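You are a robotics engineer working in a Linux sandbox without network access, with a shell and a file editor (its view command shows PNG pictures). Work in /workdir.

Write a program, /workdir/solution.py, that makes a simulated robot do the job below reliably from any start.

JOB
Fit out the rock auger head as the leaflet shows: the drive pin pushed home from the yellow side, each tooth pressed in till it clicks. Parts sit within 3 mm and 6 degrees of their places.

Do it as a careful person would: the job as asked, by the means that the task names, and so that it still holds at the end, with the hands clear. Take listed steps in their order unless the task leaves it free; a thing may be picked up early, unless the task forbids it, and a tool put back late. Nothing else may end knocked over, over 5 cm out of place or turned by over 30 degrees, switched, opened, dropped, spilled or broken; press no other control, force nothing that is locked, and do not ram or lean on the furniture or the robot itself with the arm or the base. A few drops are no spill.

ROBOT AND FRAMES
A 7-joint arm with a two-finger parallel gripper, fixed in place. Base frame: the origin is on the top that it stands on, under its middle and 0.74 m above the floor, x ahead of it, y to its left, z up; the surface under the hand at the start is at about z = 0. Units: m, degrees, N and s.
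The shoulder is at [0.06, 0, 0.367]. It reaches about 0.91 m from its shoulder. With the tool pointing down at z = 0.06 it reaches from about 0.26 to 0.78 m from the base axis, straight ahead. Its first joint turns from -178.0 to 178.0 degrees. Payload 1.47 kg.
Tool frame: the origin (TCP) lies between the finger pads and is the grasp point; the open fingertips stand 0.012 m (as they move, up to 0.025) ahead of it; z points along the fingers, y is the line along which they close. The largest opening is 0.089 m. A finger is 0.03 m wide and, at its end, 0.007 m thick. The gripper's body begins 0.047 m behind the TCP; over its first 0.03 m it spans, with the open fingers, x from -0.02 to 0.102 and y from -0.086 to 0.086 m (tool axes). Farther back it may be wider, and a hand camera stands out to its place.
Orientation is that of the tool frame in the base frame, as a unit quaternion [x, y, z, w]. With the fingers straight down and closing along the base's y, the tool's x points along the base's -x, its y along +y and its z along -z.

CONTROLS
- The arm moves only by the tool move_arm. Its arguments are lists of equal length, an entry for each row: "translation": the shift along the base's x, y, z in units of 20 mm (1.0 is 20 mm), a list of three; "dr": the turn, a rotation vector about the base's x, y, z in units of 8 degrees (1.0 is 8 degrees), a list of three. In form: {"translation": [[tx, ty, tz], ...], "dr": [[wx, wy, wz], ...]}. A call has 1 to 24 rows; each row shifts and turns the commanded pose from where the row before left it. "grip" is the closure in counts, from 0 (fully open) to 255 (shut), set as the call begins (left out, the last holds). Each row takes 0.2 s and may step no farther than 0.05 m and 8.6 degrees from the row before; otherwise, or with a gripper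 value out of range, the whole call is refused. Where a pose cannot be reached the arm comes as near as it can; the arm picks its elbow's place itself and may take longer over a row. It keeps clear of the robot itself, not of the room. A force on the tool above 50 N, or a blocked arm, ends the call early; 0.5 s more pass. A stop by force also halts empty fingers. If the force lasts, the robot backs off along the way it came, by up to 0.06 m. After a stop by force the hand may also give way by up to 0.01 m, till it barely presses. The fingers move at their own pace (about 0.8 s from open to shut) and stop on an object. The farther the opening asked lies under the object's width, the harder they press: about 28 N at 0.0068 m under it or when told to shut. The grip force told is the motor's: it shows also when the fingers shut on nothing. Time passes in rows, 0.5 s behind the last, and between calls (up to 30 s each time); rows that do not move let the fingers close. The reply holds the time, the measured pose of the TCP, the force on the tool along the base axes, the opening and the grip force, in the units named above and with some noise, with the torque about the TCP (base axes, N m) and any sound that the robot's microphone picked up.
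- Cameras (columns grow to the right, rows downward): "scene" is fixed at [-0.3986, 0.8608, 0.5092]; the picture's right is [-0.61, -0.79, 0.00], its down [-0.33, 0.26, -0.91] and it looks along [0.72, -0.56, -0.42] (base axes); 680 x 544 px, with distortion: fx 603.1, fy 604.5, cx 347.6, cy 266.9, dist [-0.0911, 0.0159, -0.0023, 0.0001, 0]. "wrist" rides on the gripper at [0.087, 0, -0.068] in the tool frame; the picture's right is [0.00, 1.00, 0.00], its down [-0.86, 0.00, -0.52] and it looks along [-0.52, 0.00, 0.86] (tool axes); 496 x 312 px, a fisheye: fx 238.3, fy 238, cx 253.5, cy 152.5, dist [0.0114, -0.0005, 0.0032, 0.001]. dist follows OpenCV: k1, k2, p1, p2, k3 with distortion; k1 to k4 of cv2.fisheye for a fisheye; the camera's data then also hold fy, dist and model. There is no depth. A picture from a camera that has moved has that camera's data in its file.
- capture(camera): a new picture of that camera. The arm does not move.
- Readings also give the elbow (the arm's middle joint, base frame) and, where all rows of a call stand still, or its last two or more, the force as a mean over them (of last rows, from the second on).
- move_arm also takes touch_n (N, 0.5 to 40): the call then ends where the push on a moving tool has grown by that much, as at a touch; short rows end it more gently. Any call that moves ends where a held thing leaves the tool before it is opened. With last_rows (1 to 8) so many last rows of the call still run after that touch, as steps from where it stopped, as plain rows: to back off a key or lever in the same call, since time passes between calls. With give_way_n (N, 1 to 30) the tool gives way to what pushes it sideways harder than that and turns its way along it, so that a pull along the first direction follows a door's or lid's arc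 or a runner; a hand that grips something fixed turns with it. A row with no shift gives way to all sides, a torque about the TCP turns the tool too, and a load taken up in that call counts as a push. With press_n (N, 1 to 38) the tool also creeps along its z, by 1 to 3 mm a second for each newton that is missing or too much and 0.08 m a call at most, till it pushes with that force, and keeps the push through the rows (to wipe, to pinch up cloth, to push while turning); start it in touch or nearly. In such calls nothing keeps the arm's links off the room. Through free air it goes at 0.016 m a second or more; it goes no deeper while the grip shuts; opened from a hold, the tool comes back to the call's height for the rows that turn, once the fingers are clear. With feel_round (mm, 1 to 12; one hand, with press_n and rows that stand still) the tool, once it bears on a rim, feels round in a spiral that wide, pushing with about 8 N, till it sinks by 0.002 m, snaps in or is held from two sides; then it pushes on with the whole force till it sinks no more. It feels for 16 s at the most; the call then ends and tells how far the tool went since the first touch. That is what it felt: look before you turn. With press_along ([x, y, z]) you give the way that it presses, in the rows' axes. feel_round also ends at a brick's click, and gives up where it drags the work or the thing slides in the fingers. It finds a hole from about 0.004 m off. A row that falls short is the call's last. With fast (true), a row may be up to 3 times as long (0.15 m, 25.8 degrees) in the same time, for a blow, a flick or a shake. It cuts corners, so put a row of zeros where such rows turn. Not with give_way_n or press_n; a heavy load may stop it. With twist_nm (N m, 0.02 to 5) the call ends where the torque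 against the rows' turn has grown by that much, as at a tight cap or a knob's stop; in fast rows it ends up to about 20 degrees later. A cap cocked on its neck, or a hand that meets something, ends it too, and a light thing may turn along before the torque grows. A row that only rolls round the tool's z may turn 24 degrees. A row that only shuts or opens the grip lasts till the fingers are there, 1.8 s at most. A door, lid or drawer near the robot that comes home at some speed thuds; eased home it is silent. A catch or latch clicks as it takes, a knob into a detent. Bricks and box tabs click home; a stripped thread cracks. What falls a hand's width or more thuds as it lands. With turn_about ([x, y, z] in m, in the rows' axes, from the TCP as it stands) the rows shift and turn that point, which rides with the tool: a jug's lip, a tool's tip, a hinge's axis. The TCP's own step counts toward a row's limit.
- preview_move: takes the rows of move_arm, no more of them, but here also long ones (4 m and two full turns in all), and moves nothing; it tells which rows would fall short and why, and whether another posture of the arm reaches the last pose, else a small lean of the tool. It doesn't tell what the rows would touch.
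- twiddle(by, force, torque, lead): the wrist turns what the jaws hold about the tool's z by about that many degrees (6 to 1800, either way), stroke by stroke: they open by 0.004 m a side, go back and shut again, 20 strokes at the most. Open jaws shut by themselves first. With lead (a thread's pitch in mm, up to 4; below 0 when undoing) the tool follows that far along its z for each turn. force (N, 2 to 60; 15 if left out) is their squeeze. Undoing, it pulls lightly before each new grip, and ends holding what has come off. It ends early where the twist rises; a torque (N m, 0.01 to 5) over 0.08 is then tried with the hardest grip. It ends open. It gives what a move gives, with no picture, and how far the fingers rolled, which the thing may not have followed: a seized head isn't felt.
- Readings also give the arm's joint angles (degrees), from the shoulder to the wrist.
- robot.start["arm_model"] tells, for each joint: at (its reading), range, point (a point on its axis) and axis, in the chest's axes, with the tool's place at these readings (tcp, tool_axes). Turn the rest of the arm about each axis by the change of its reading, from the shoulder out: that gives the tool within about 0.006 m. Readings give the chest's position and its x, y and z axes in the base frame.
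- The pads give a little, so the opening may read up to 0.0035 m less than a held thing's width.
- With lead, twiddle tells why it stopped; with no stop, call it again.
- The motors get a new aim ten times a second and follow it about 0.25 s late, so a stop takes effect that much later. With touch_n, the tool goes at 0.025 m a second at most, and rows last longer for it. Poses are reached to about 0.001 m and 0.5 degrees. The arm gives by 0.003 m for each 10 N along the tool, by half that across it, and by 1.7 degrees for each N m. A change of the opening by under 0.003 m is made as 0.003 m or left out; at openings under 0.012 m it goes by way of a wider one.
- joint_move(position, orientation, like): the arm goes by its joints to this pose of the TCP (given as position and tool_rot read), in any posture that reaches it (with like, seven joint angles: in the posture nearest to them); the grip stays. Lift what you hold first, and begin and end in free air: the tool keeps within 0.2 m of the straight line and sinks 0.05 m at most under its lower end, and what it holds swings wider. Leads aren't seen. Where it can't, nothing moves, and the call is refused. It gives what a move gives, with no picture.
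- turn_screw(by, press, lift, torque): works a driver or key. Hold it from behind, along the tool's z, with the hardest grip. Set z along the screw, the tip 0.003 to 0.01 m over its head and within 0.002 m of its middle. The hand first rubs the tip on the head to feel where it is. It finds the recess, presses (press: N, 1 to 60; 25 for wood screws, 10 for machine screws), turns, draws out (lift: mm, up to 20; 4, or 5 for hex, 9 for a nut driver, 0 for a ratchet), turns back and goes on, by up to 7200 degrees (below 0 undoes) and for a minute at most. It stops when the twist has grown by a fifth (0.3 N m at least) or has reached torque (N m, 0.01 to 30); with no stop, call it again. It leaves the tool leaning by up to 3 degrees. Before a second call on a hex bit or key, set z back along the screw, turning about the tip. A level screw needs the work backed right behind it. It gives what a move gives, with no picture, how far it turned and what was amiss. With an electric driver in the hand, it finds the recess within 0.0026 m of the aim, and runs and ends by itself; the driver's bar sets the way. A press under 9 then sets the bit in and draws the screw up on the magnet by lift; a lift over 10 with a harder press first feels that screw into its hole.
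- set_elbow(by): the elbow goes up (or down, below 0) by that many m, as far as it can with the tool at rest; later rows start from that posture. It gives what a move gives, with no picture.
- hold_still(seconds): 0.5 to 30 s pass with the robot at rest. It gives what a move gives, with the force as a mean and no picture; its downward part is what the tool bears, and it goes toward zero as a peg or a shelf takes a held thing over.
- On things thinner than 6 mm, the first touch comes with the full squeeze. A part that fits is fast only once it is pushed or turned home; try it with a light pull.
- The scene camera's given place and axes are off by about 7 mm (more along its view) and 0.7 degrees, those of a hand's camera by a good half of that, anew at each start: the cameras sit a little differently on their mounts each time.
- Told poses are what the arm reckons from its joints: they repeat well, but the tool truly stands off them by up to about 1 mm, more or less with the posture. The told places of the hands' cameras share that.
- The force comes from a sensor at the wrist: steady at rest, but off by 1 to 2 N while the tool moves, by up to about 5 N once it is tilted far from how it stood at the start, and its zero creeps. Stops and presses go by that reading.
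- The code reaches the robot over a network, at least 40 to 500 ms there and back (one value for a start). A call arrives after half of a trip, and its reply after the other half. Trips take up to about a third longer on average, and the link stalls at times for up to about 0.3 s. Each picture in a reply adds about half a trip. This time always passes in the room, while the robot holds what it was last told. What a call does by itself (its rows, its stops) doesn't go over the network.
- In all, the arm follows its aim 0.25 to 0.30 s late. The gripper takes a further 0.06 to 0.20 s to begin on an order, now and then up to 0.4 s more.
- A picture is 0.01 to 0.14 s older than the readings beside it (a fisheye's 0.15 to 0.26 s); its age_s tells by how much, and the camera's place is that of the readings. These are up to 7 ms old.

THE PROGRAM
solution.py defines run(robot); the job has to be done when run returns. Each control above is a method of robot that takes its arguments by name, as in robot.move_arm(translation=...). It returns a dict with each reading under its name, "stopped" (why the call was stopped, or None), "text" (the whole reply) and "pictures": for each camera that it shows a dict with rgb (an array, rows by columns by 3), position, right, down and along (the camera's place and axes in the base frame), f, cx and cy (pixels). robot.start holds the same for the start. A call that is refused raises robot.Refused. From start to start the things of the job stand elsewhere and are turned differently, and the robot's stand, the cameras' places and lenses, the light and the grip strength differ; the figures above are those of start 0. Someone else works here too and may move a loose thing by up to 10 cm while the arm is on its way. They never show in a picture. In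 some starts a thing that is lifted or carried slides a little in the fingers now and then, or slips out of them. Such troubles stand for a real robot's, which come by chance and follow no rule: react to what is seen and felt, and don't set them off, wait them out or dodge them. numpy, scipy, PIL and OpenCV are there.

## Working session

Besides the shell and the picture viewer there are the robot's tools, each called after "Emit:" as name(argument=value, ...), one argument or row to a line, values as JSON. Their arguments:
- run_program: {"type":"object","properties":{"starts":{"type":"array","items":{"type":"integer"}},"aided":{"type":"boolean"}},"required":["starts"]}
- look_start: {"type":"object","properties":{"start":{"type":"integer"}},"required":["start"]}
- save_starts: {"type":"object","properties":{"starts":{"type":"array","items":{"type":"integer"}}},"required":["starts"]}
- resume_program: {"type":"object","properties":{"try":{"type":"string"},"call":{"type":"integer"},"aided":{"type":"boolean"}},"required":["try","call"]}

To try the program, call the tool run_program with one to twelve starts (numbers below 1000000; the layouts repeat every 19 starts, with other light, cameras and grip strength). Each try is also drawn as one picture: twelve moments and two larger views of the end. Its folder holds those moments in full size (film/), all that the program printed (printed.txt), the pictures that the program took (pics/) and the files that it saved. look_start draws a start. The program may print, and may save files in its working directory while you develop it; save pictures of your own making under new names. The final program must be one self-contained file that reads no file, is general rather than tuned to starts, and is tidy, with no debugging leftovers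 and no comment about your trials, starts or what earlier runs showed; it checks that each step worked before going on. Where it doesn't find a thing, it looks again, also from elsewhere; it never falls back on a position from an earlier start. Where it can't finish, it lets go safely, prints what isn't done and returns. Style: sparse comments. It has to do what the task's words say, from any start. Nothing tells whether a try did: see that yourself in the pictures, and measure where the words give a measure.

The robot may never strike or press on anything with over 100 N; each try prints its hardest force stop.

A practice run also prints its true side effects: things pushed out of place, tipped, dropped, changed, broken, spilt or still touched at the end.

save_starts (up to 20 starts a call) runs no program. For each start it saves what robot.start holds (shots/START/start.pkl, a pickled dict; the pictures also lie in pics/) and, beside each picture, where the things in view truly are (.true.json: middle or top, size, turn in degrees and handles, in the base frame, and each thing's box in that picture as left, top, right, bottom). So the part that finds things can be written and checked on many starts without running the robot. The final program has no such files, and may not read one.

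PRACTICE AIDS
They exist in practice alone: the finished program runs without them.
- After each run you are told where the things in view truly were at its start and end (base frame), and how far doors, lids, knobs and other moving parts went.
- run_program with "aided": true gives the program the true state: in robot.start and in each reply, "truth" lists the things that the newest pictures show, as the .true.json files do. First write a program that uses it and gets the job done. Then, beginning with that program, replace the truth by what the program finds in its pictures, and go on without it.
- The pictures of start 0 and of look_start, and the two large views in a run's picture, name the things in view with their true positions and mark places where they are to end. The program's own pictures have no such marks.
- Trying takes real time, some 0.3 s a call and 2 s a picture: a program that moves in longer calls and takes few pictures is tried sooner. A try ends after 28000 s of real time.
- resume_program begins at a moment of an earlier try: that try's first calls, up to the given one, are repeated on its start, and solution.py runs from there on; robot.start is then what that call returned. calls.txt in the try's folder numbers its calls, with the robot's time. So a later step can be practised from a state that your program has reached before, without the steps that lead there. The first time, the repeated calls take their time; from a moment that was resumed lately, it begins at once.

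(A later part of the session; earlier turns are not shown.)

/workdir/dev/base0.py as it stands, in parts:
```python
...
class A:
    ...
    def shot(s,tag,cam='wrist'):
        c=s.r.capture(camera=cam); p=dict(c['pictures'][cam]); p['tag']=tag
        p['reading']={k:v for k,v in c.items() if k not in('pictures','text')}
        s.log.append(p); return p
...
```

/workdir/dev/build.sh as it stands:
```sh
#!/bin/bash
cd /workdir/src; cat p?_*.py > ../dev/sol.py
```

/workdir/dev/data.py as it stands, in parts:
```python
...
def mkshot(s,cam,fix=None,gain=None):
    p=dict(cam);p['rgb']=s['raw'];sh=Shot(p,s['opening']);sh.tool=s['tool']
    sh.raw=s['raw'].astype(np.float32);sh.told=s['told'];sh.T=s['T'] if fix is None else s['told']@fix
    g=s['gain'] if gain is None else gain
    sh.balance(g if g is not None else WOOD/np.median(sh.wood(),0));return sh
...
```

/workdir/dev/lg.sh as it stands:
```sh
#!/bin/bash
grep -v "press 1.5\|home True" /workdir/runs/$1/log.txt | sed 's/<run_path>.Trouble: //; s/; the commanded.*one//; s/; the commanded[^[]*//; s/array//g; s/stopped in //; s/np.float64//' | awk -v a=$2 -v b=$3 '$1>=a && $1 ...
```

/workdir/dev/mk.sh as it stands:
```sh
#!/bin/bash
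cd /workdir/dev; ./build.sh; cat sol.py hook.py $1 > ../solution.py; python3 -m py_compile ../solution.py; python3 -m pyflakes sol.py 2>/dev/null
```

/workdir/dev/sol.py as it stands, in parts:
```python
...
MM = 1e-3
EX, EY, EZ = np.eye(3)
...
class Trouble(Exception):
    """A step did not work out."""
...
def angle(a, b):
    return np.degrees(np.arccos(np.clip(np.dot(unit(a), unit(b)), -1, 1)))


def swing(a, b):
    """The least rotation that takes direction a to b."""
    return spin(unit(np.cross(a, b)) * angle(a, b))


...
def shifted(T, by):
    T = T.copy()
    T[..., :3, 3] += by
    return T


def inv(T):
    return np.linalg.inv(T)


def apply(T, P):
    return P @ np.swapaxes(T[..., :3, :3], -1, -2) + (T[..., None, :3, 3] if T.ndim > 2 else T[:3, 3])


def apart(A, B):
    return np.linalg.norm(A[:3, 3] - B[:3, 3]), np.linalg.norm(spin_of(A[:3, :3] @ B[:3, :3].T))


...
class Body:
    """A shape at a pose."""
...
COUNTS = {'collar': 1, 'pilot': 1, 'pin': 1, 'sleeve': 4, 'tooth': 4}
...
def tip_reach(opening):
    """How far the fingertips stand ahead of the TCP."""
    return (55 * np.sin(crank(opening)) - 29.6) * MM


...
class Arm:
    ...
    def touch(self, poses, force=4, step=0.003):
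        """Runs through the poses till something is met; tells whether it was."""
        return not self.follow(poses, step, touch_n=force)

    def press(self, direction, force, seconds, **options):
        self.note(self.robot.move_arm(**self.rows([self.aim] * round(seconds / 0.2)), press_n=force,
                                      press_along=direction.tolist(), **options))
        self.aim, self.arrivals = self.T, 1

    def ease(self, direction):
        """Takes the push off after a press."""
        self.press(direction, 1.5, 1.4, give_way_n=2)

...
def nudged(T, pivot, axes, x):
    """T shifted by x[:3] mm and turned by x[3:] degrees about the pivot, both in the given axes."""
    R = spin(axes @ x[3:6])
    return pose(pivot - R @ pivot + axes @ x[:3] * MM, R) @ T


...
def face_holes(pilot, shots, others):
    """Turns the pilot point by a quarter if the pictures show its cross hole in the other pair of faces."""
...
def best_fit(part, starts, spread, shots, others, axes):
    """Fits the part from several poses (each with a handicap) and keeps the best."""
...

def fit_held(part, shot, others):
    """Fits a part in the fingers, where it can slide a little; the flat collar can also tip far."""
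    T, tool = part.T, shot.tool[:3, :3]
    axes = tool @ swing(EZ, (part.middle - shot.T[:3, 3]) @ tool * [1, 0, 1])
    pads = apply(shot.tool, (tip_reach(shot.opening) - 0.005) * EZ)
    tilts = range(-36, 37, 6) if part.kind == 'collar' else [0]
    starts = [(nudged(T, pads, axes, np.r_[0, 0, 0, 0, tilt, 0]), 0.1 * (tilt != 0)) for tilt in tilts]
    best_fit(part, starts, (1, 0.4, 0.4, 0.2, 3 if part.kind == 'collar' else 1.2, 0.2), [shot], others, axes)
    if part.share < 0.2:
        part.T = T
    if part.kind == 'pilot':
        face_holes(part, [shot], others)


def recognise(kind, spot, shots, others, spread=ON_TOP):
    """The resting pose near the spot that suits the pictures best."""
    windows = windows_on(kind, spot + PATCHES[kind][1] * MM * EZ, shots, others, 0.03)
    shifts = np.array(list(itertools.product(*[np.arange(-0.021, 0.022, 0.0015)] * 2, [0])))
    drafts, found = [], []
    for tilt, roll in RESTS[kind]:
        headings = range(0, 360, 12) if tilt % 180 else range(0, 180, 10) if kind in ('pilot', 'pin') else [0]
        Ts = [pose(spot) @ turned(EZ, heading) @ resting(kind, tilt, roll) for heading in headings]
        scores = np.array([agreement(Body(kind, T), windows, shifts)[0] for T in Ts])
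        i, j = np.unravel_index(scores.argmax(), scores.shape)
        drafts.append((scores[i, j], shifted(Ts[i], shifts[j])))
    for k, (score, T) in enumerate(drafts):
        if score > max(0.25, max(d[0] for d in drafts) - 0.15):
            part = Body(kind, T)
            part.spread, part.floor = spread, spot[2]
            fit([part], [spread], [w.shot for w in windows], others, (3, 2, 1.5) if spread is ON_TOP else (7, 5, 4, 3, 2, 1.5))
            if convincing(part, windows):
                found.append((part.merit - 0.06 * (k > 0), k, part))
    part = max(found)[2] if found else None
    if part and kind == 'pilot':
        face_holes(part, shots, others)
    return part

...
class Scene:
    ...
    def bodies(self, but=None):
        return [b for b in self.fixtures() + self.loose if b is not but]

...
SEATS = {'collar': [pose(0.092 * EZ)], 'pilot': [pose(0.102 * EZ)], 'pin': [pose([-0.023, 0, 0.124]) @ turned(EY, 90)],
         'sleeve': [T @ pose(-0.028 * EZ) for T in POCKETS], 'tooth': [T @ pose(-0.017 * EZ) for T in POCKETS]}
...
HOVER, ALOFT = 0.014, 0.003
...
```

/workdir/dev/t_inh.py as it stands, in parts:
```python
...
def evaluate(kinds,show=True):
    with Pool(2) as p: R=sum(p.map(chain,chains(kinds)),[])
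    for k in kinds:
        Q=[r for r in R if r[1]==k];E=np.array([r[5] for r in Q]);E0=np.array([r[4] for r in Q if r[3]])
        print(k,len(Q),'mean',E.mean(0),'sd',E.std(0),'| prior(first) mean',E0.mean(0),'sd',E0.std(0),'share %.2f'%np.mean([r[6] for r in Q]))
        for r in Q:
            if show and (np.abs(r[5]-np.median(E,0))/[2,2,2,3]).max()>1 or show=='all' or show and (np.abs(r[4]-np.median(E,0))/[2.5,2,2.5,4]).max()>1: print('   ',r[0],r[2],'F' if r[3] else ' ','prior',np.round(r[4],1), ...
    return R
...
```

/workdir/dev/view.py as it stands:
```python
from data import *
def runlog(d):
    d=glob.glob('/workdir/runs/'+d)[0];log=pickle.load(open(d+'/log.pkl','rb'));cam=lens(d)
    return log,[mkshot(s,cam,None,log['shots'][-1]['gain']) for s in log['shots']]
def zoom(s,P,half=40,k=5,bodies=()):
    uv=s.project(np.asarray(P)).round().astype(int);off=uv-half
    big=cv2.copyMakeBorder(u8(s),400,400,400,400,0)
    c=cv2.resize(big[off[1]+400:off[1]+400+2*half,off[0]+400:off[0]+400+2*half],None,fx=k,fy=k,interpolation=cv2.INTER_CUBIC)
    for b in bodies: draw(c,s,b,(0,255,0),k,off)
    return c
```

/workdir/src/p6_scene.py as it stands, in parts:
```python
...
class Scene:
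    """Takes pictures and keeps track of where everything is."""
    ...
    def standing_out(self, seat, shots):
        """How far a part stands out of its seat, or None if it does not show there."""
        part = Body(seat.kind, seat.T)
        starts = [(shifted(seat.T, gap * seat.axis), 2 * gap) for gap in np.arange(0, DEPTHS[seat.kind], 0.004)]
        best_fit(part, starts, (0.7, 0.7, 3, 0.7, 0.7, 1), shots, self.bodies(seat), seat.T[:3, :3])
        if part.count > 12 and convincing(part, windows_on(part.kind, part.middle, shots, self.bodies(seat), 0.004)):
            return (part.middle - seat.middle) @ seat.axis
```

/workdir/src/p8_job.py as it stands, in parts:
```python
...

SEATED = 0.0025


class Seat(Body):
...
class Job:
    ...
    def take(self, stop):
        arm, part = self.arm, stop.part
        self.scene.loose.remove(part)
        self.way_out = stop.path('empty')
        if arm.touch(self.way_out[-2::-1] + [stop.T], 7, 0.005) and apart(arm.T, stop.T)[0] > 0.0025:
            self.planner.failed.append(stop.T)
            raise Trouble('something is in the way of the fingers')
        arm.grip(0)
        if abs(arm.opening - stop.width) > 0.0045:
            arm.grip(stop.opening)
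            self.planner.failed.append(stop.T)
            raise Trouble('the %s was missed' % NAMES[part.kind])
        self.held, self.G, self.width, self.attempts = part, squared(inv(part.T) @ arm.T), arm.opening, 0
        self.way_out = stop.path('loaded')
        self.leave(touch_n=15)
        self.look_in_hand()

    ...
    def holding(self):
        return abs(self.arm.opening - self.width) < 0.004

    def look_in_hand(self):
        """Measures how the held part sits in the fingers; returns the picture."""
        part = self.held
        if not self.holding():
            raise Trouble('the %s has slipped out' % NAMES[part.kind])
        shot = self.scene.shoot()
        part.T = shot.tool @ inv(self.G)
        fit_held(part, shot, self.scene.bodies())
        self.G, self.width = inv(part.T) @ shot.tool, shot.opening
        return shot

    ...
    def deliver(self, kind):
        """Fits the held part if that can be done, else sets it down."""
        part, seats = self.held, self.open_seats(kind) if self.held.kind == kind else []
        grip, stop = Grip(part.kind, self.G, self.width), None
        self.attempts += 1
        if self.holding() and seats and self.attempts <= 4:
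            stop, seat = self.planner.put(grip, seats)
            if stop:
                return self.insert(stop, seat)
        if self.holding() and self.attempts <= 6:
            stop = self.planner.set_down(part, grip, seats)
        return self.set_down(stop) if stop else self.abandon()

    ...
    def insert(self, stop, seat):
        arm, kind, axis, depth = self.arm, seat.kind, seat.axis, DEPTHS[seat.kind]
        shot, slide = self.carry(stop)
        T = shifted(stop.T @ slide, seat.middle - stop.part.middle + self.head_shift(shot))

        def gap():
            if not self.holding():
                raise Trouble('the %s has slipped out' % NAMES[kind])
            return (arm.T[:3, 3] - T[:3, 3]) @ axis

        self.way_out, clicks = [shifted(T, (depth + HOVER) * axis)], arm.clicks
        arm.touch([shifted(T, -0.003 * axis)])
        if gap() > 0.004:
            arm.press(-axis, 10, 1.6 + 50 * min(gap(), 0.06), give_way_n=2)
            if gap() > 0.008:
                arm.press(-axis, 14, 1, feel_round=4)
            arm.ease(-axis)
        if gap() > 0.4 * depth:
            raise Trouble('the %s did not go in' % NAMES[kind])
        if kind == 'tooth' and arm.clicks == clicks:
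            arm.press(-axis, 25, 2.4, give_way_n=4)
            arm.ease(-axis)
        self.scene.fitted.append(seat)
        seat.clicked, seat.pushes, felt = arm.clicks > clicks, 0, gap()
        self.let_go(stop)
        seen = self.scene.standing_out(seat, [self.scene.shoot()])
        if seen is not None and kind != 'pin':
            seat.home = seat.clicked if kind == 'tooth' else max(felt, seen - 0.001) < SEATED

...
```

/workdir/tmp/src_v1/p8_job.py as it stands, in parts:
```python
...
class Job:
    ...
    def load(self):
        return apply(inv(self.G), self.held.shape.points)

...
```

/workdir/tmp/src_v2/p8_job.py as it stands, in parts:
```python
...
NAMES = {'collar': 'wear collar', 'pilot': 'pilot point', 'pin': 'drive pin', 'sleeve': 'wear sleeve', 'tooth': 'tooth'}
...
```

```bash
cd /workdir/dev; python3 - <<'EOF'
from view import *
log,S=runlog('016_start14')
for i in range(64,71):
    x=log['shots'][i];print(i,x['t'],x['tool'][:3,3],[(t['name'][:7],t['centre']) for t in x['truth'] if t['name']=='leaflet' or ('tooth' in t['name'] and t['centre'][2]<0.1)])
d=log['shots'][66];b=Body('tooth',d['tool']@inv(d['G']));b0=Body('tooth',d['tool']@inv(d['G0']))
print([t for t in d['truth'] if 'tooth' in t['name'] and t['centre'][2]>0.15],b.middle,angle(b.axis,EZ),angle(b0.axis,EZ))
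d5=log['shots'][65];b5=Body('tooth',d5['tool']@inv(d5['G']));print([t for t in d5['truth'] if 'tooth' in t['name'] and 0.02<t['centre'][2]<0.13],b5.middle,angle(b5.axis,EZ))
im=np.hstack([zoom(S[65],b5.middle,60,4,[b5]),zoom(S[66],b.middle,60,4,[b]),zoom(S[66],b.middle,60,4)])
cv2.imwrite('/workdir/tmp/a.png',im[...,::-1])
EOF
```

```text
64 804.4 [0.03 0.5  0.11] [('bullet ', [0.082, 0.5, 0.013])]
65 816.5 [0.04 0.5  0.11] [('bullet ', [0.058, 0.501, 0.09])]
66 827.7 [0.35 0.4  0.2 ] [('leaflet', [0.604, 0.407, 0.133])]
67 880.6 [0.03 0.47 0.22] [('bullet ', [0.496, 0.212, 0.013])]
68 886.1 [0.19 0.42 0.26] [('bullet ', [0.496, 0.212, 0.013]), ('leaflet', [0.61, 0.408, 0.133])]
69 895.9 [0.31 0.33 0.26] [('bullet ', [0.496, 0.212, 0.013]), ('leaflet', [0.61, 0.408, 0.133])]
70 902.2 [0.28 0.57 0.26] [('bullet ', [0.496, 0.212, 0.013]), ('leaflet', [0.61, 0.408, 0.133])]
[{'name': 'bullet tooth', 'centre': [0.363, 0.404, 0.172], 'size': [0.028, 0.028, 0.074], 'yaw': 119.0, 'tilt': 16, 'foot_top_z': [0.132, 0.212]}] [0.36 0.4  0.18] 17.599179163656117 21.970714654065336
[{'name': 'bullet tooth', 'centre': [0.058, 0.501, 0.09], 'size': [0.028, 0.028, 0.074], 'yaw': -92.0, 'tilt': 93, 'foot_top_z': [0.071, 0.108]}] [0.06 0.5  0.09] 92.34687031673138
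```

View /workdir/tmp/a.png

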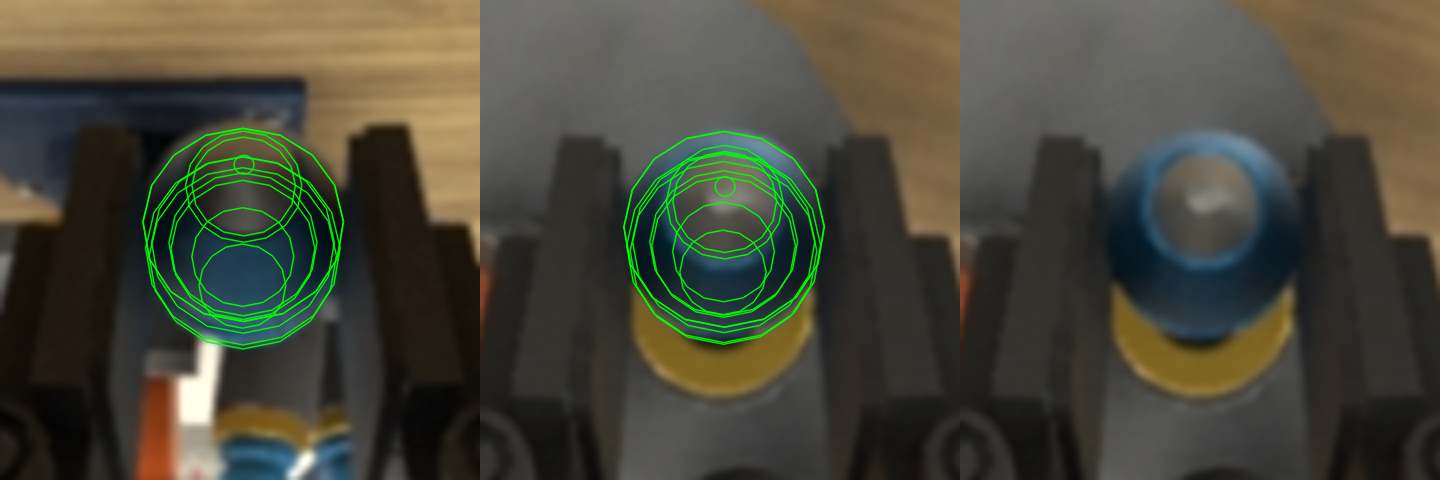

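```bash
cd /workdir/dev; cat mk_inh.py t_inh.py; ls ../runs | tr '\n' ' ' | cut -c1-1500
```

```text
from view import *
import os
rows=[]
for d in sorted(glob.glob('/workdir/runs/01[3-9]_*')+glob.glob('/workdir/runs/02*')):
    if not os.path.exists(d+'/log.pkl'): continue
    log,S=runlog(os.path.basename(d));last=None
    for i,s in enumerate(log['shots']):
        if 'G' not in s: continue
        kind=s['held'][0];T=s['tool']@inv(s['G']);m=apply(T,SHAPES[kind].middle)
        tr=[t for t in s['truth'] or [] if KIND.get(t['name'])==kind and np.linalg.norm(np.array(t['centre'])-m)<0.02]
        if not tr: continue
        first=not(last is not None and np.allclose(last,s['G0']));last=s['G']
        rows.append(dict(run=os.path.basename(d),i=i,kind=kind,truth=tr[0],first=first,G0=s['G0'],G=s['G'],cam=lens(d),s={k:s[k] for k in ('raw','opening','tool','told','T','gain','bodies')}))
pickle.dump(rows,open('inh.pkl','wb'));print(len(rows))
from view import *
import sol,time
from multiprocessing import Pool
rows=pickle.load(open('inh.pkl','rb'))
def name(G): return '%d%s'%(5*round(angle(-G[:3,2],EZ)/5),'ts'[int(G[2,0]<-1e-6)])
def errs(r,G):
    T=r['s']['tool']@inv(G);e=(apply(T,SHAPES[r['kind']].middle)-r['truth']['centre'])@r['s']['tool'][:3,:3]*1e3
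    return np.r_[e,angle(T[:3,2],EZ)-r['truth']['tilt']]
def chain(ch):
    out=[];G=None
    for r in ch:
        G0=r['G0'] if r['first'] else G
        sh=mkshot(r['s'],r['cam']);part=Body(r['kind'],sh.tool@inv(G0))
        sol.fit_held(part,sh,[Body(k,T) for k,T in r['s']['bodies']])
        G=inv(part.T)@sh.tool;out.append((r['run'][2:]+'#%d'%r['i'],r['kind'],name(ch[0]['G0']),r['first'],errs(r,G0),errs(r,G),part.share,G))
    return out
def chains(kinds):
    C=[]
    for r in rows:
        if r['kind'] not in kinds: continue
        if r['first'] or not C: C.append([])
        C[-1].append(r)
    return C
def evaluate(kinds,show=True):
    with Pool(2) as p: R=sum(p.map(chain,chains(kinds)),[])
    for k in kinds:
        Q=[r for r in R if r[1]==k];E=np.array([r[5] for r in Q]);E0=np.array([r[4] for r in Q if r[3]])
        print(k,len(Q),'mean',E.mean(0),'sd',E.std(0),'| prior(first) mean',E0.mean(0),'sd',E0.std(0),'share %.2f'%np.mean([r[6] for r in Q]))
        for r in Q:
            if show and (np.abs(r[5]-np.median(E,0))/[2,2,2,3]).max()>1 or show=='all' or show and (np.abs(r[4]-np.median(E,0))/[2.5,2,2.5,4]).max()>1: print('   ',r[0],r[2],'F' if r[3] else ' ','prior',np.round(r[4],1),'fit',np.round(r[5],1),'%.2f'%r[6])
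    return R
if __name__=='__main__': evaluate(sys.argv[1:] or list(COUNTS))
002_start1 003_start0 004_start0 006_start0 006_start13 007_start1 007_start10 007_start11 007_start16 007_start17 007_start2 007_start3 007_start4 007_start9 008_start12 008_start14 008_start15 008_start18 008_start5 008_start6 008_start7 008_start8 009_start15 010_start15 011_start15 012_start15 013_start0 013_start1 013_start2 013_start3 014_start1 014_start2 014_start4 014_start5 014_start6 014_start7 015_start0 015_start10 015_start11 015_start3 015_start8 015_start9 016_start12 016_start13 016_start14 016_start15 016_start16 016_start17 016_start18 
```

```bash
cd /workdir/dev; python3 mk_inh.py; time python3 t_inh.py
```

```text
547
collar 52 mean [ 0.1   0.12  0.03 -6.52] sd [ 0.58  0.46  0.42 34.47] | prior(first) mean [ 0.33  0.18 -0.08 -6.5 ] sd [ 0.68  0.36  0.31 34.02] share 0.82
    3_start2#9 0t   prior [  0.4   0.3   0.3 -26.6] fit [ 0.3  0.5  0.6 -1.9] 0.72
    4_start2#9 0t   prior [  0.7   0.   -0.1 -21.8] fit [ 0.7  0.1 -0.1 -3. ] 0.74
    4_start2#10 0t   prior [0.4 0.4 0.5 7.9] fit [ 0.1  0.4  0.4 -0.7] 0.78
    5_start10#11 0s F prior [   1.3   -0.4   -0.5 -180. ] fit [   1.2   -0.1   -0.4 -179.1] 0.73
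    5_start10#12 0s   prior [   0.5    1.1   -0.1 -178.7] fit [   0.5    1.1    0.  -178.5] 0.83
pilot 55 mean [ 0.48  0.07 -0.27  0.28] sd [0.65 0.48 0.35 0.62] | prior(first) mean [ 0.34 -0.1  -0.21  0.13] sd [0.69 0.48 0.43 0.19] share 0.86
    5_start10#15 30s F prior [ 1.9 -0.8 -1.7  0.2] fit [ 2.4 -0.7 -0.9  0.9] 0.78
pin 57 mean [-0.15  0.02 -0.34  1.01] sd [1.39 0.61 1.64 4.62] | prior(first) mean [ 0.19  0.03 -0.01  0.55] sd [1.18 0.56 1.14 2.92] share 0.66
    3_start2#19 75s   prior [-0.3 -0.1  2.  -2.9] fit [-0.2  0.3  2.1 -2.9] 0.74
    4_start1#20 80t F prior [ 0.6 -0.2 -2.   3.7] fit [ 0.6 -0.7 -1.9  3.3] 0.69
    4_start1#21 80t   prior [ 1.4 -1.2 -1.9  2.8] fit [ 1.3 -0.9 -2.   3. ] 0.65
    5_start10#33 80t F prior [ 2.6  0.3 -0.4  0.1] fit [ 2.3  0.9 -0.8 -0.1] 0.44
    5_start11#42 75t F prior [-2.6  0.3 -5.5 15.8] fit [-2.6  0.3 -5.5 15.8] 0.13
    5_start11#43 75t   prior [-2.3  0.5 -4.6 15. ] fit [-2.3  0.5 -4.6 15. ] 0.11
    5_start11#44 75t   prior [-7.3  1.5 -8.2 27.1] fit [-7.3  1.5 -8.2 27.1] 0.11
    5_start9#21 80t   prior [-0.9 -0.4 -1.2  3.2] fit [-0.8 -0.3 -1.2  3.6] 0.70
    6_start14#18 80s F prior [-2.4 -0.5 -0.1 -0.1] fit [-2.7 -0.7 -0.2 -0.2] 0.74
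    6_start14#19 80s   prior [-2.5 -0.8 -0.  -0.1] fit [-2.5 -0.6 -0.1 -0.4] 0.85
sleeve 179 mean [ 0.46 -0.    0.05  0.39] sd [0.69 0.49 0.62 0.84] | prior(first) mean [ 0.47 -0.11  0.01 -0.11] sd [0.8  0.49 0.43 0.47] share 0.78
    4_start2#39 15s   prior [ 1.2  0.6 -2.1  0.7] fit [ 2.6  0.5 -1.   0.1] 0.71
    5_start10#56 30s F prior [ 0.9 -0.  -1.3  0.3] fit [-0.1  0.3 -2.1  1. ] 0.91
    5_start9#31 0t   prior [-0.4  0.5 -3.3  4.1] fit [ 0.9  0.6 -2.2  4.6] 0.73
    6_start17#46 165t   prior [-1.3  0.  -3.9 -0.8] fit [ 0.2  0.  -2.4 -0.4] 0.50
tooth 204 mean [ 0.13  0.01 -0.66  0.21] sd [1.46 0.53 0.99 0.87] | prior(first) mean [ 0.02  0.02 -0.71  0.51] sd [0.88 0.53 0.59 0.57] share 0.61
    3_start0#47 60t   prior [ 2.4 -0.2 -1.5  0.4] fit [ 2.8 -0.1 -1.1  0.7] 0.61
    3_start0#73 60t   prior [ 5.1 -0.5 -3.8 -0.9] fit [ 5.2 -0.2 -3.7 -1.5] 0.82
    4_start6#72 90t   prior [ 1.  -0.4 -1.5 -4.7] fit [ 1.  -0.5 -1.7 -2.9] 0.77
    4_start7#56 60s   prior [ 0.4  0.1 -0.9 -3.7] fit [ 0.4  0.1 -1.  -3.5] 0.32
    6_start12#42 60t   prior [-16.    0.    9.   -0.6] fit [-16.    0.    9.   -0.6] 0.11
    6_start14#66 60t   prior [ 1.   0.6 -3.5  6. ] fit [ 2.1  0.7 -2.2  1.7] 0.77
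real	0m12.766s
user	0m23.779s
sys	0m0.499s
```

```bash
cd /workdir/dev; python3 - <<'EOF'
from view import *
rows=pickle.load(open('inh.pkl','rb'));ims=[]
for run,i in (('016_start12',42),('015_start11',42),('015_start11',44),('015_start10',11)):
    r=[r for r in rows if r['run']==run and r['i']==i][0];sh=mkshot(r['s'],r['cam']);b=Body(r['kind'],sh.tool@inv(r['G']))
    print(run,i,r['truth']['centre'],np.round(b.middle,3).tolist());ims.append(zoom(sh,b.middle,60,3,[b]))
cv2.imwrite('/workdir/tmp/a.png',np.hstack(ims)[...,::-1])
import t_inh
R=t_inh.evaluate(list(COUNTS),False)
for k in COUNTS: print(k,np.sort([r[6] for r in R if r[1]==k])[:12])
EOF
./lg.sh 016_start12 440 520 | head -24
```

```text
016_start12 42 [0.526, -0.176, 0.192] [0.519, -0.179, 0.175]
015_start11 42 [0.476, -0.206, 0.145] [0.474, -0.205, 0.151]
015_start11 44 [0.5, -0.214, 0.114] [0.499, -0.209, 0.124]
015_start10 11 [0.478, -0.038, 0.084] [0.478, -0.039, 0.084]
collar 52 mean [ 0.1   0.12  0.03 -6.52] sd [ 0.58  0.46  0.42 34.47] | prior(first) mean [ 0.33  0.18 -0.08 -6.5 ] sd [ 0.68  0.36  0.31 34.02] share 0.82
pilot 55 mean [ 0.48  0.07 -0.27  0.28] sd [0.65 0.48 0.35 0.62] | prior(first) mean [ 0.34 -0.1  -0.21  0.13] sd [0.69 0.48 0.43 0.19] share 0.86
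pin 57 mean [-0.15  0.02 -0.34  1.01] sd [1.39 0.61 1.64 4.62] | prior(first) mean [ 0.19  0.03 -0.01  0.55] sd [1.18 0.56 1.14 2.92] share 0.66
sleeve 179 mean [ 0.46 -0.    0.05  0.39] sd [0.69 0.49 0.62 0.84] | prior(first) mean [ 0.47 -0.11  0.01 -0.11] sd [0.8  0.49 0.43 0.47] share 0.78
tooth 204 mean [ 0.13  0.01 -0.66  0.21] sd [1.46 0.53 0.99 0.87] | prior(first) mean [ 0.02  0.02 -0.71  0.51] sd [0.88 0.53 0.59 0.57] share 0.61
collar [0.67 0.72 0.72 0.73 0.74 0.74 0.74 0.74 0.75 0.76 0.76 0.76]
pilot [0.72 0.73 0.76 0.76 0.76 0.77 0.77 0.78 0.78 0.79 0.8  0.81]
pin [0.11 0.11 0.13 0.2  0.42 0.44 0.44 0.46 0.49 0.49 0.49 0.51]
sleeve [0.33 0.44 0.47 0.5  0.51 0.52 0.53 0.56 0.57 0.57 0.59 0.59]
tooth [0.11 0.27 0.3  0.31 0.32 0.32 0.33 0.33 0.34 0.36 0.37 0.38]
 440.3    press 20  p[-0.2 -0.2 -0.3] r[0.  0.5 0.1] F[ 3. -2. 20.] w0.0
 445.1 PICK tooth [0.56 0.03 0.01] lean 60t w25 cost 0.5
 455.2    looked #40 True 1.6mm 0.9deg  4
 468.2    in hand #41 [-0.3  0.1 -0.3] [0.  0.7 0. ] 0.32 23 w26.0
 468.2 INSERT tooth 8 cost 0.4 short 0
 480.3    in hand #42 [-0. -0. -0.] [-0.  0.  0.] 0.13 11 w27.2
 480.3    head shift [-0.1   0.05  0.41]
 485.8    touch False p[-0.3 -0.  -3.3] r[-0.1  0.3  0.2] F[ 0. -1. -2.] w27.2
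 489.1    press 25  p[-0.5 -1.  -7.3] r[ 0.  -1.9  0.5] F[-1.  0. 22.] w27.2
 496.9    standing tooth #43 4.5
 496.9    home False
 496.9 DRIVE tooth 8
 505.0    head shift [-0.05 -0.4   0.03]
 509.4    touch True p[-0.4 -0.3  0.9] r[0.  0.1 0.1] F[-0.  0.  1.] w0.0
 513.4    HEARD snap
 513.4    press 38  p[-0.8 -0.1 -0.7] r[-0.9 -1.  -0. ] F[-4.  2. 38.] w0.0
 518.2 PICK tooth [0.26 0.19 0.01] lean 60t w25 cost 0.9
```

View /workdir/tmp/a.png

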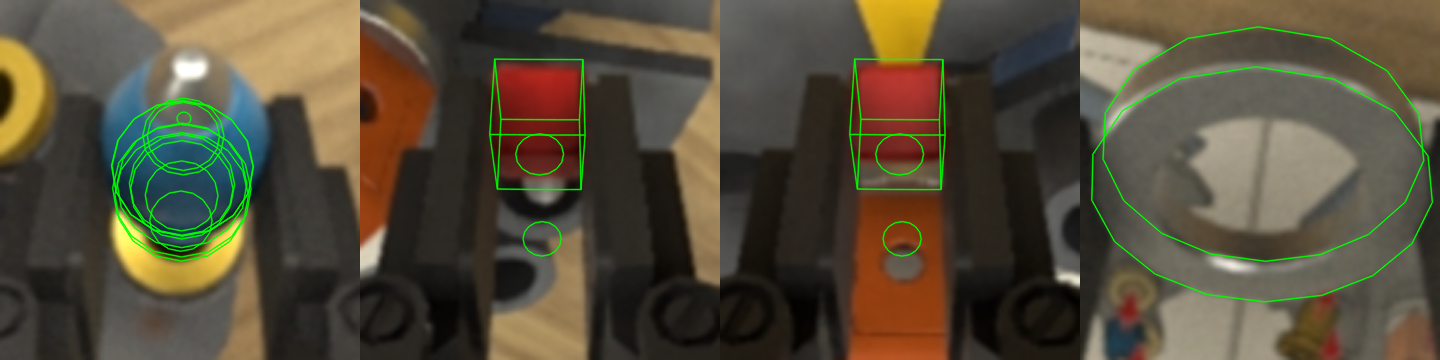

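```bash
cd /workdir/src; python3 - <<'EOF'
s=open('p5_finding.py').read()
a=s.index('def fit_held(');b=s.index('def recognise(')
s=s[:a]+'''def fit_held(part, shot, others):
    """Fits a part in the fingers, searching more widely where it does not sit as expected."""
    T, tool = part.T, shot.tool[:3, :3]
    axes = tool @ swing(EZ, (part.middle - shot.T[:3, 3]) @ tool * [1, 0, 1])
    pads = apply(shot.tool, (tip_reach(shot.opening) - 0.005) * EZ)

    def starts(tilts, slides):
        return [(nudged(shifted(T, slide * MM * T[:3, 2]), pads, axes, np.r_[0, 0, 0, 0, tilt, 0]),
                 0.1 * (tilt != 0) + abs(slide) / 400) for tilt in tilts for slide in slides]

    if part.kind == 'collar':
        best_fit(part, starts(range(-36, 37, 6), [0]), (1, 0.4, 0.4, 0.2, 3, 0.2), [shot], others, axes)
    else:
        best_fit(part, starts([0], [0]), (1, 0.4, 0.4, 0.2, 1.2, 0.2), [shot], others, axes)
    if part.share < 0.25:
        best_fit(part, starts(range(-32, 33, 8), range(-18, 19, 6)), (2, 0.4, 2, 0.2, 3, 0.2), [shot], others, axes)
        if part.share < 0.5:
            part.T = T
    if part.kind == 'pilot':
        face_holes(part, [shot], others)


'''+s[b:]
open('p5_finding.py','w').write(s)
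EOF
cd ../dev; ./build.sh; time python3 t_inh.py pin tooth | grep "5_start11\|6_start12\|mean"; python3 - <<'EOF'
from view import *
import sol
rows=pickle.load(open('inh.pkl','rb'));ims=[]
for run,i in (('016_start12',42),('015_start11',42),('015_start11',43),('015_start11',44)):
    r=[r for r in rows if r['run']==run and r['i']==i][0];sh=mkshot(r['s'],r['cam']);b=Body(r['kind'],sh.tool@inv(r['G']))
    sol.fit_held(b,sh,[Body(k,T) for k,T in r['s']['bodies']]);print(b.share,b.count)
    ims.append(zoom(sh,b.middle,60,3,[b]))
cv2.imwrite('/workdir/tmp/a.png',np.hstack(ims)[...,::-1])
EOF
```

```text
pin 57 mean [-0.01  0.02 -0.09  0.22] sd [1.09 0.62 0.96 1.89] | prior(first) mean [ 0.19  0.03 -0.01  0.55] sd [1.18 0.56 1.14 2.92] share 0.69
    5_start11#42 75t F prior [-2.6  0.3 -5.5 15.8] fit [-0.1  0.4 -0.9  1. ] 1.00
    5_start11#44 75t   prior [-4.7  1.6 -3.6 12. ] fit [-4.6  1.6 -3.4 11.7] 0.28
tooth 204 mean [ 0.21  0.01 -0.71  0.2 ] sd [0.93 0.53 0.72 0.88] | prior(first) mean [ 0.02  0.02 -0.71  0.51] sd [0.88 0.53 0.59 0.57] share 0.61
    6_start12#42 60t   prior [-16.    0.    9.   -0.6] fit [ 1.8  0.2 -1.6 -2.1] 0.62
0.6153846153846154 40
1.0 27
0.7777777777777778 14
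0.9285714285714286 13
real	0m6.782s
user	0m12.135s
sys	0m0.323s
```

View /workdir/tmp/a.png

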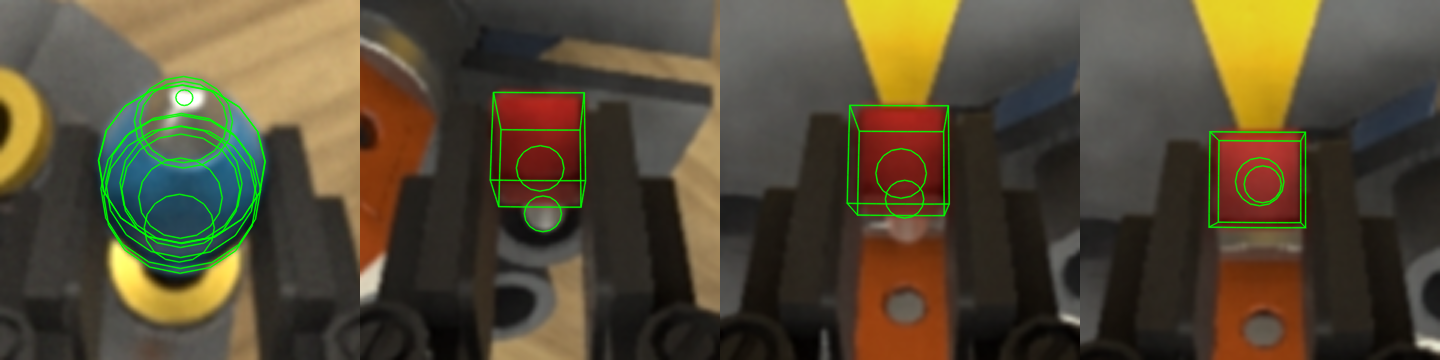

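```bash
cd /workdir/src; python3 - <<'EOF'
s=open('p5_finding.py').read()
s=s.replace('"""Fits a part in the fingers, searching more widely where it does not sit as expected."""','"""Fits a part in the fingers; tells whether it was only found far from where it should sit."""')
s=s.replace('''    if part.share < 0.25:
        best_fit(part, starts(range(-32, 33, 8), range(-18, 19, 6)), (2, 0.4, 2, 0.2, 3, 0.2), [shot], others, axes)
        if part.share < 0.5:
            part.T = T
    if part.kind == 'pilot':
        face_holes(part, [shot], others)
''','''    astray = part.share < 0.25
    if astray:
        best_fit(part, starts(range(-32, 33, 8), range(-18, 19, 6)), (2, 0.4, 2, 0.2, 3, 0.2), [shot], others, axes)
        if part.share < 0.5:
            part.T, astray = T, False
    if part.kind == 'pilot':
        face_holes(part, [shot], others)
    return astray and (apart(part.T, T)[0] > 0.004 or angle(part.axis, T[:3, 2]) > 7)
''')
open('p5_finding.py','w').write(s)
s=open('p8_job.py').read()
s=s.replace('''        fit_held(part, shot, self.scene.bodies())
''','''        if fit_held(part, shot, self.scene.bodies()):
            self.attempts = max(self.attempts, INSERTIONS)
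''')
s=s.replace("SEATED = 0.0025\n","SEATED = 0.0025\nINSERTIONS = 4\n")
s=s.replace('''        self.attempts += 1
        if self.holding() and seats and self.attempts <= 4:''','''        self.attempts += 1
        if self.arm.opening < 0.004:
            raise Trouble('the %s has slipped out' % NAMES[part.kind])
        if self.holding() and seats and self.attempts <= INSERTIONS:''')
s=s.replace("if self.holding() and self.attempts <= 6:","if self.holding() and self.attempts <= INSERTIONS + 3:")
s=s.replace('''        arm.touch([shifted(T, -0.003 * axis)])
        if gap() > 0.004:
            arm.press(-axis, 10, 1.6 + 50 * min(gap(), 0.06), give_way_n=2)
            if gap() > 0.008:
                arm.press(-axis, 14, 1, feel_round=4)
            arm.ease(-axis)
        if gap() > 0.4 * depth:
''','''        arm.touch(self.way_out + [shifted(T, -0.003 * axis)])
        if gap() > 0.004:
            arm.press(-axis, 10, 1.6 + 50 * min(gap(), 0.06), give_way_n=2)
            if gap() > 0.008:
                arm.press(-axis, 14, 1, feel_round=4)
                arm.press(-axis, 12, 1.6 + 50 * np.clip(gap(), 0, 0.06), give_way_n=2)
            arm.ease(-axis)
        if gap() > 0.4 * depth:
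            self.way_out = [shifted(arm.aim, (depth + HOVER - gap()) * axis)]
''')
s=s.replace("arm.touch(self.way_out[-2::-1] + [stop.T], 7, 0.005)","arm.touch(self.way_out[::-1] + [stop.T], 7, 0.005)")
open('p8_job.py','w').write(s)
EOF
cd ../dev; ./mk.sh; grep -h "touch True p" ../runs/016_*/log.txt | wc -l; for s in 12 13 14 15 16 17 18; do awk '/INSERT/{k=$3} /DRIVE/{k="d" $3} /press 10|press 14/{n[k $3]++} /INSERT|DRIVE/{m[k]++} END{for(a in m) printf "%s:%d ",a,m[a]; printf "| "; for(a in n) printf "%s:%d ",a,n[a]; print ""}' ../runs/016_start$s/log.txt; done; grep -h "standing" ../runs/016_*/log.txt | awk '{print $3,$5}' | sort | awk '{a[$1]=a[$1] " " $2} END{for(k in a) print k,a[k]}'
```

```text
122
dtooth:2 dsleeve:4 dpin:1 pin:1 tooth:4 sleeve:4 pilot:1 collar:1 | pilot10:1 pin10:1 tooth10:1 
dtooth:3 dsleeve:4 dpin:1 pin:1 tooth:4 sleeve:4 pilot:1 collar:1 | pin10:1 
dtooth:1 dsleeve:4 dpin:1 pin:1 tooth:5 sleeve:4 pilot:1 collar:1 | tooth14:1 pin10:1 tooth10:3 
dtooth:1 dsleeve:4 dpin:1 pin:1 tooth:4 sleeve:4 pilot:1 collar:1 | pin10:1 tooth10:3 
dsleeve:4 dpin:1 pin:1 tooth:4 sleeve:4 pilot:1 collar:1 | sleeve10:2 pin10:1 tooth10:1 
dtooth:2 dsleeve:4 dpin:1 pin:1 tooth:4 sleeve:6 pilot:1 collar:1 | pin10:1 
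dtooth:1 dsleeve:4 dpin:1 pin:1 tooth:4 sleeve:4 pilot:1 collar:1 | sleeve10:1 pin10:1 tooth10:1 
pin  -0.2 -0.2 -0.3 -0.4 -0.6 -0.6 -0.8 0.2 3.4 3.7 4.0 4.8 5.5 None
tooth  -1.0 0.2 0.5 0.5 0.6 0.7 0.7 0.7 0.7 0.8 0.8 0.8 0.8 0.9 1.0 1.0 1.0 1.0 1.1 1.1 1.1 1.1 1.2 1.2 1.2 1.2 1.2 1.3 1.3 1.4 1.4 1.4 1.4 1.4 1.5 1.5 1.7 1.8 1.8 1.9 2.1 2.2 2.2 2.3 2.3 2.3 3.0 3.0 3.0 3.1 3.4 3.9 4.0 4.1 4.5 5.1
sleeve  None None None None None None None None None None None None None None None None None None None None None None None None None None None None
pilot  -0.0 -0.2 0.0 0.1 0.1 0.1 0.1 0.1 0.1 0.2 0.6 0.6 0.9 1.7
collar  -0.2 -0.5 -0.8 -0.8 -0.8 -1.2 -1.3
```

```bash
cd /workdir/dev; cat > t_stand.py <<'EOF'
from view import *
import types,re,sol
from multiprocessing import Pool
def one(run):
    log,S=runlog(run);out=[];txt=open('/workdir/runs/%s/log.txt'%run).read()
    sc=Scene.__new__(Scene)
    def setup(i):
        d=log['shots'][i];B=[Body(k,T) for k,T in d['bodies']];sc.head,sc.block,sc.leaflet=B[:3];sc.fitted=B[3:3+d['nfit']];sc.loose=B[3+d['nfit']:]
    seen=set()
    for kind,i in re.findall(r'standing (\w+) #(\d+)',txt):
        i=int(i)
        if i in seen: continue
        seen.add(i);setup(i)
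        if i>=len(S)-2:
            shots=S[i-2:i+1]
            for seat in sc.fitted: out.append(('final '+seat.kind,sc.standing_out(seat,shots)))
            continue
        seat=sc.fitted[-1];out.append((kind,sc.standing_out(seat,[S[i]])))
        # empty seats
        for T in SEATS[kind]:
            b=Body(kind,sc.head.T@T)
            if all(f.kind!=kind or np.linalg.norm(f.middle-b.middle)>0.01 for f in sc.fitted): out.append(('empty '+kind,sc.standing_out(b,[S[i]])))
    return out
with Pool(2) as p: R=sum(p.map(one,['016_start%d'%s for s in range(12,19)]+['015_start3','015_start11']),[])
for k in sorted({r[0] for r in R}):
    v=[r[1] for r in R if r[0]==k];g=[x*1e3 for x in v if x is not None]
    print(k,len(v),'None',len(v)-len(g),np.round(np.percentile(g,[0,25,50,75,100]),1) if g else '')
EOF
python3 t_stand.py; sed -i 's/windows_on(part.kind, part.middle, shots, self.bodies(seat), 0.004))/windows_on(part.kind, part.middle + 0.012 * seat.axis, shots, self.bodies(seat), 0.015))/' ../src/p6_scene.py; ./build.sh; echo; python3 t_stand.py
```

```text
collar 9 None 0 [-1.3 -0.9 -0.8 -0.5 -0.2]
empty sleeve 54 None 54 
empty tooth 54 None 54 
final collar 9 None 9 
final pilot 9 None 0 [-0.1  0.1  0.1  0.2  0.7]
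final pin 9 None 0 [-0.9 -0.4 -0.4 -0.2  0.2]
final sleeve 36 None 36 
final tooth 36 None 0 [0.5 0.9 1.1 1.4 2.6]
pilot 9 None 0 [-0.2  0.1  0.2  0.7  1.6]
pin 10 None 2 [-1.9  2.4  3.5  4.3  5.1]
sleeve 36 None 36 
tooth 36 None 0 [-1.   1.   1.8  3.   4.6]

collar 9 None 0 [-1.3 -0.9 -0.8 -0.5 -0.2]
empty sleeve 54 None 54 
empty tooth 54 None 54 
final collar 9 None 5 [-1.3 -1.1 -0.7 -0.3 -0.3]
final pilot 9 None 0 [-0.1  0.1  0.1  0.2  0.7]
final pin 9 None 0 [-0.9 -0.4 -0.4 -0.2  0.2]
final sleeve 36 None 2 [0.7 1.6 2.1 2.5 3.4]
final tooth 36 None 0 [0.5 0.9 1.1 1.4 2.6]
pilot 9 None 0 [-0.2  0.1  0.2  0.7  1.6]
pin 10 None 7 [-1.9 -1.2 -0.6  1.4  3.4]
sleeve 36 None 0 [-2.  -0.7 -0.4  0.2  0.7]
tooth 36 None 0 [-1.   1.   1.8  3.   4.6]
```

```bash
cd /workdir/dev; ./mk.sh; cp -r ../src ../tmp/src_v3
```

```text
(no output)
```

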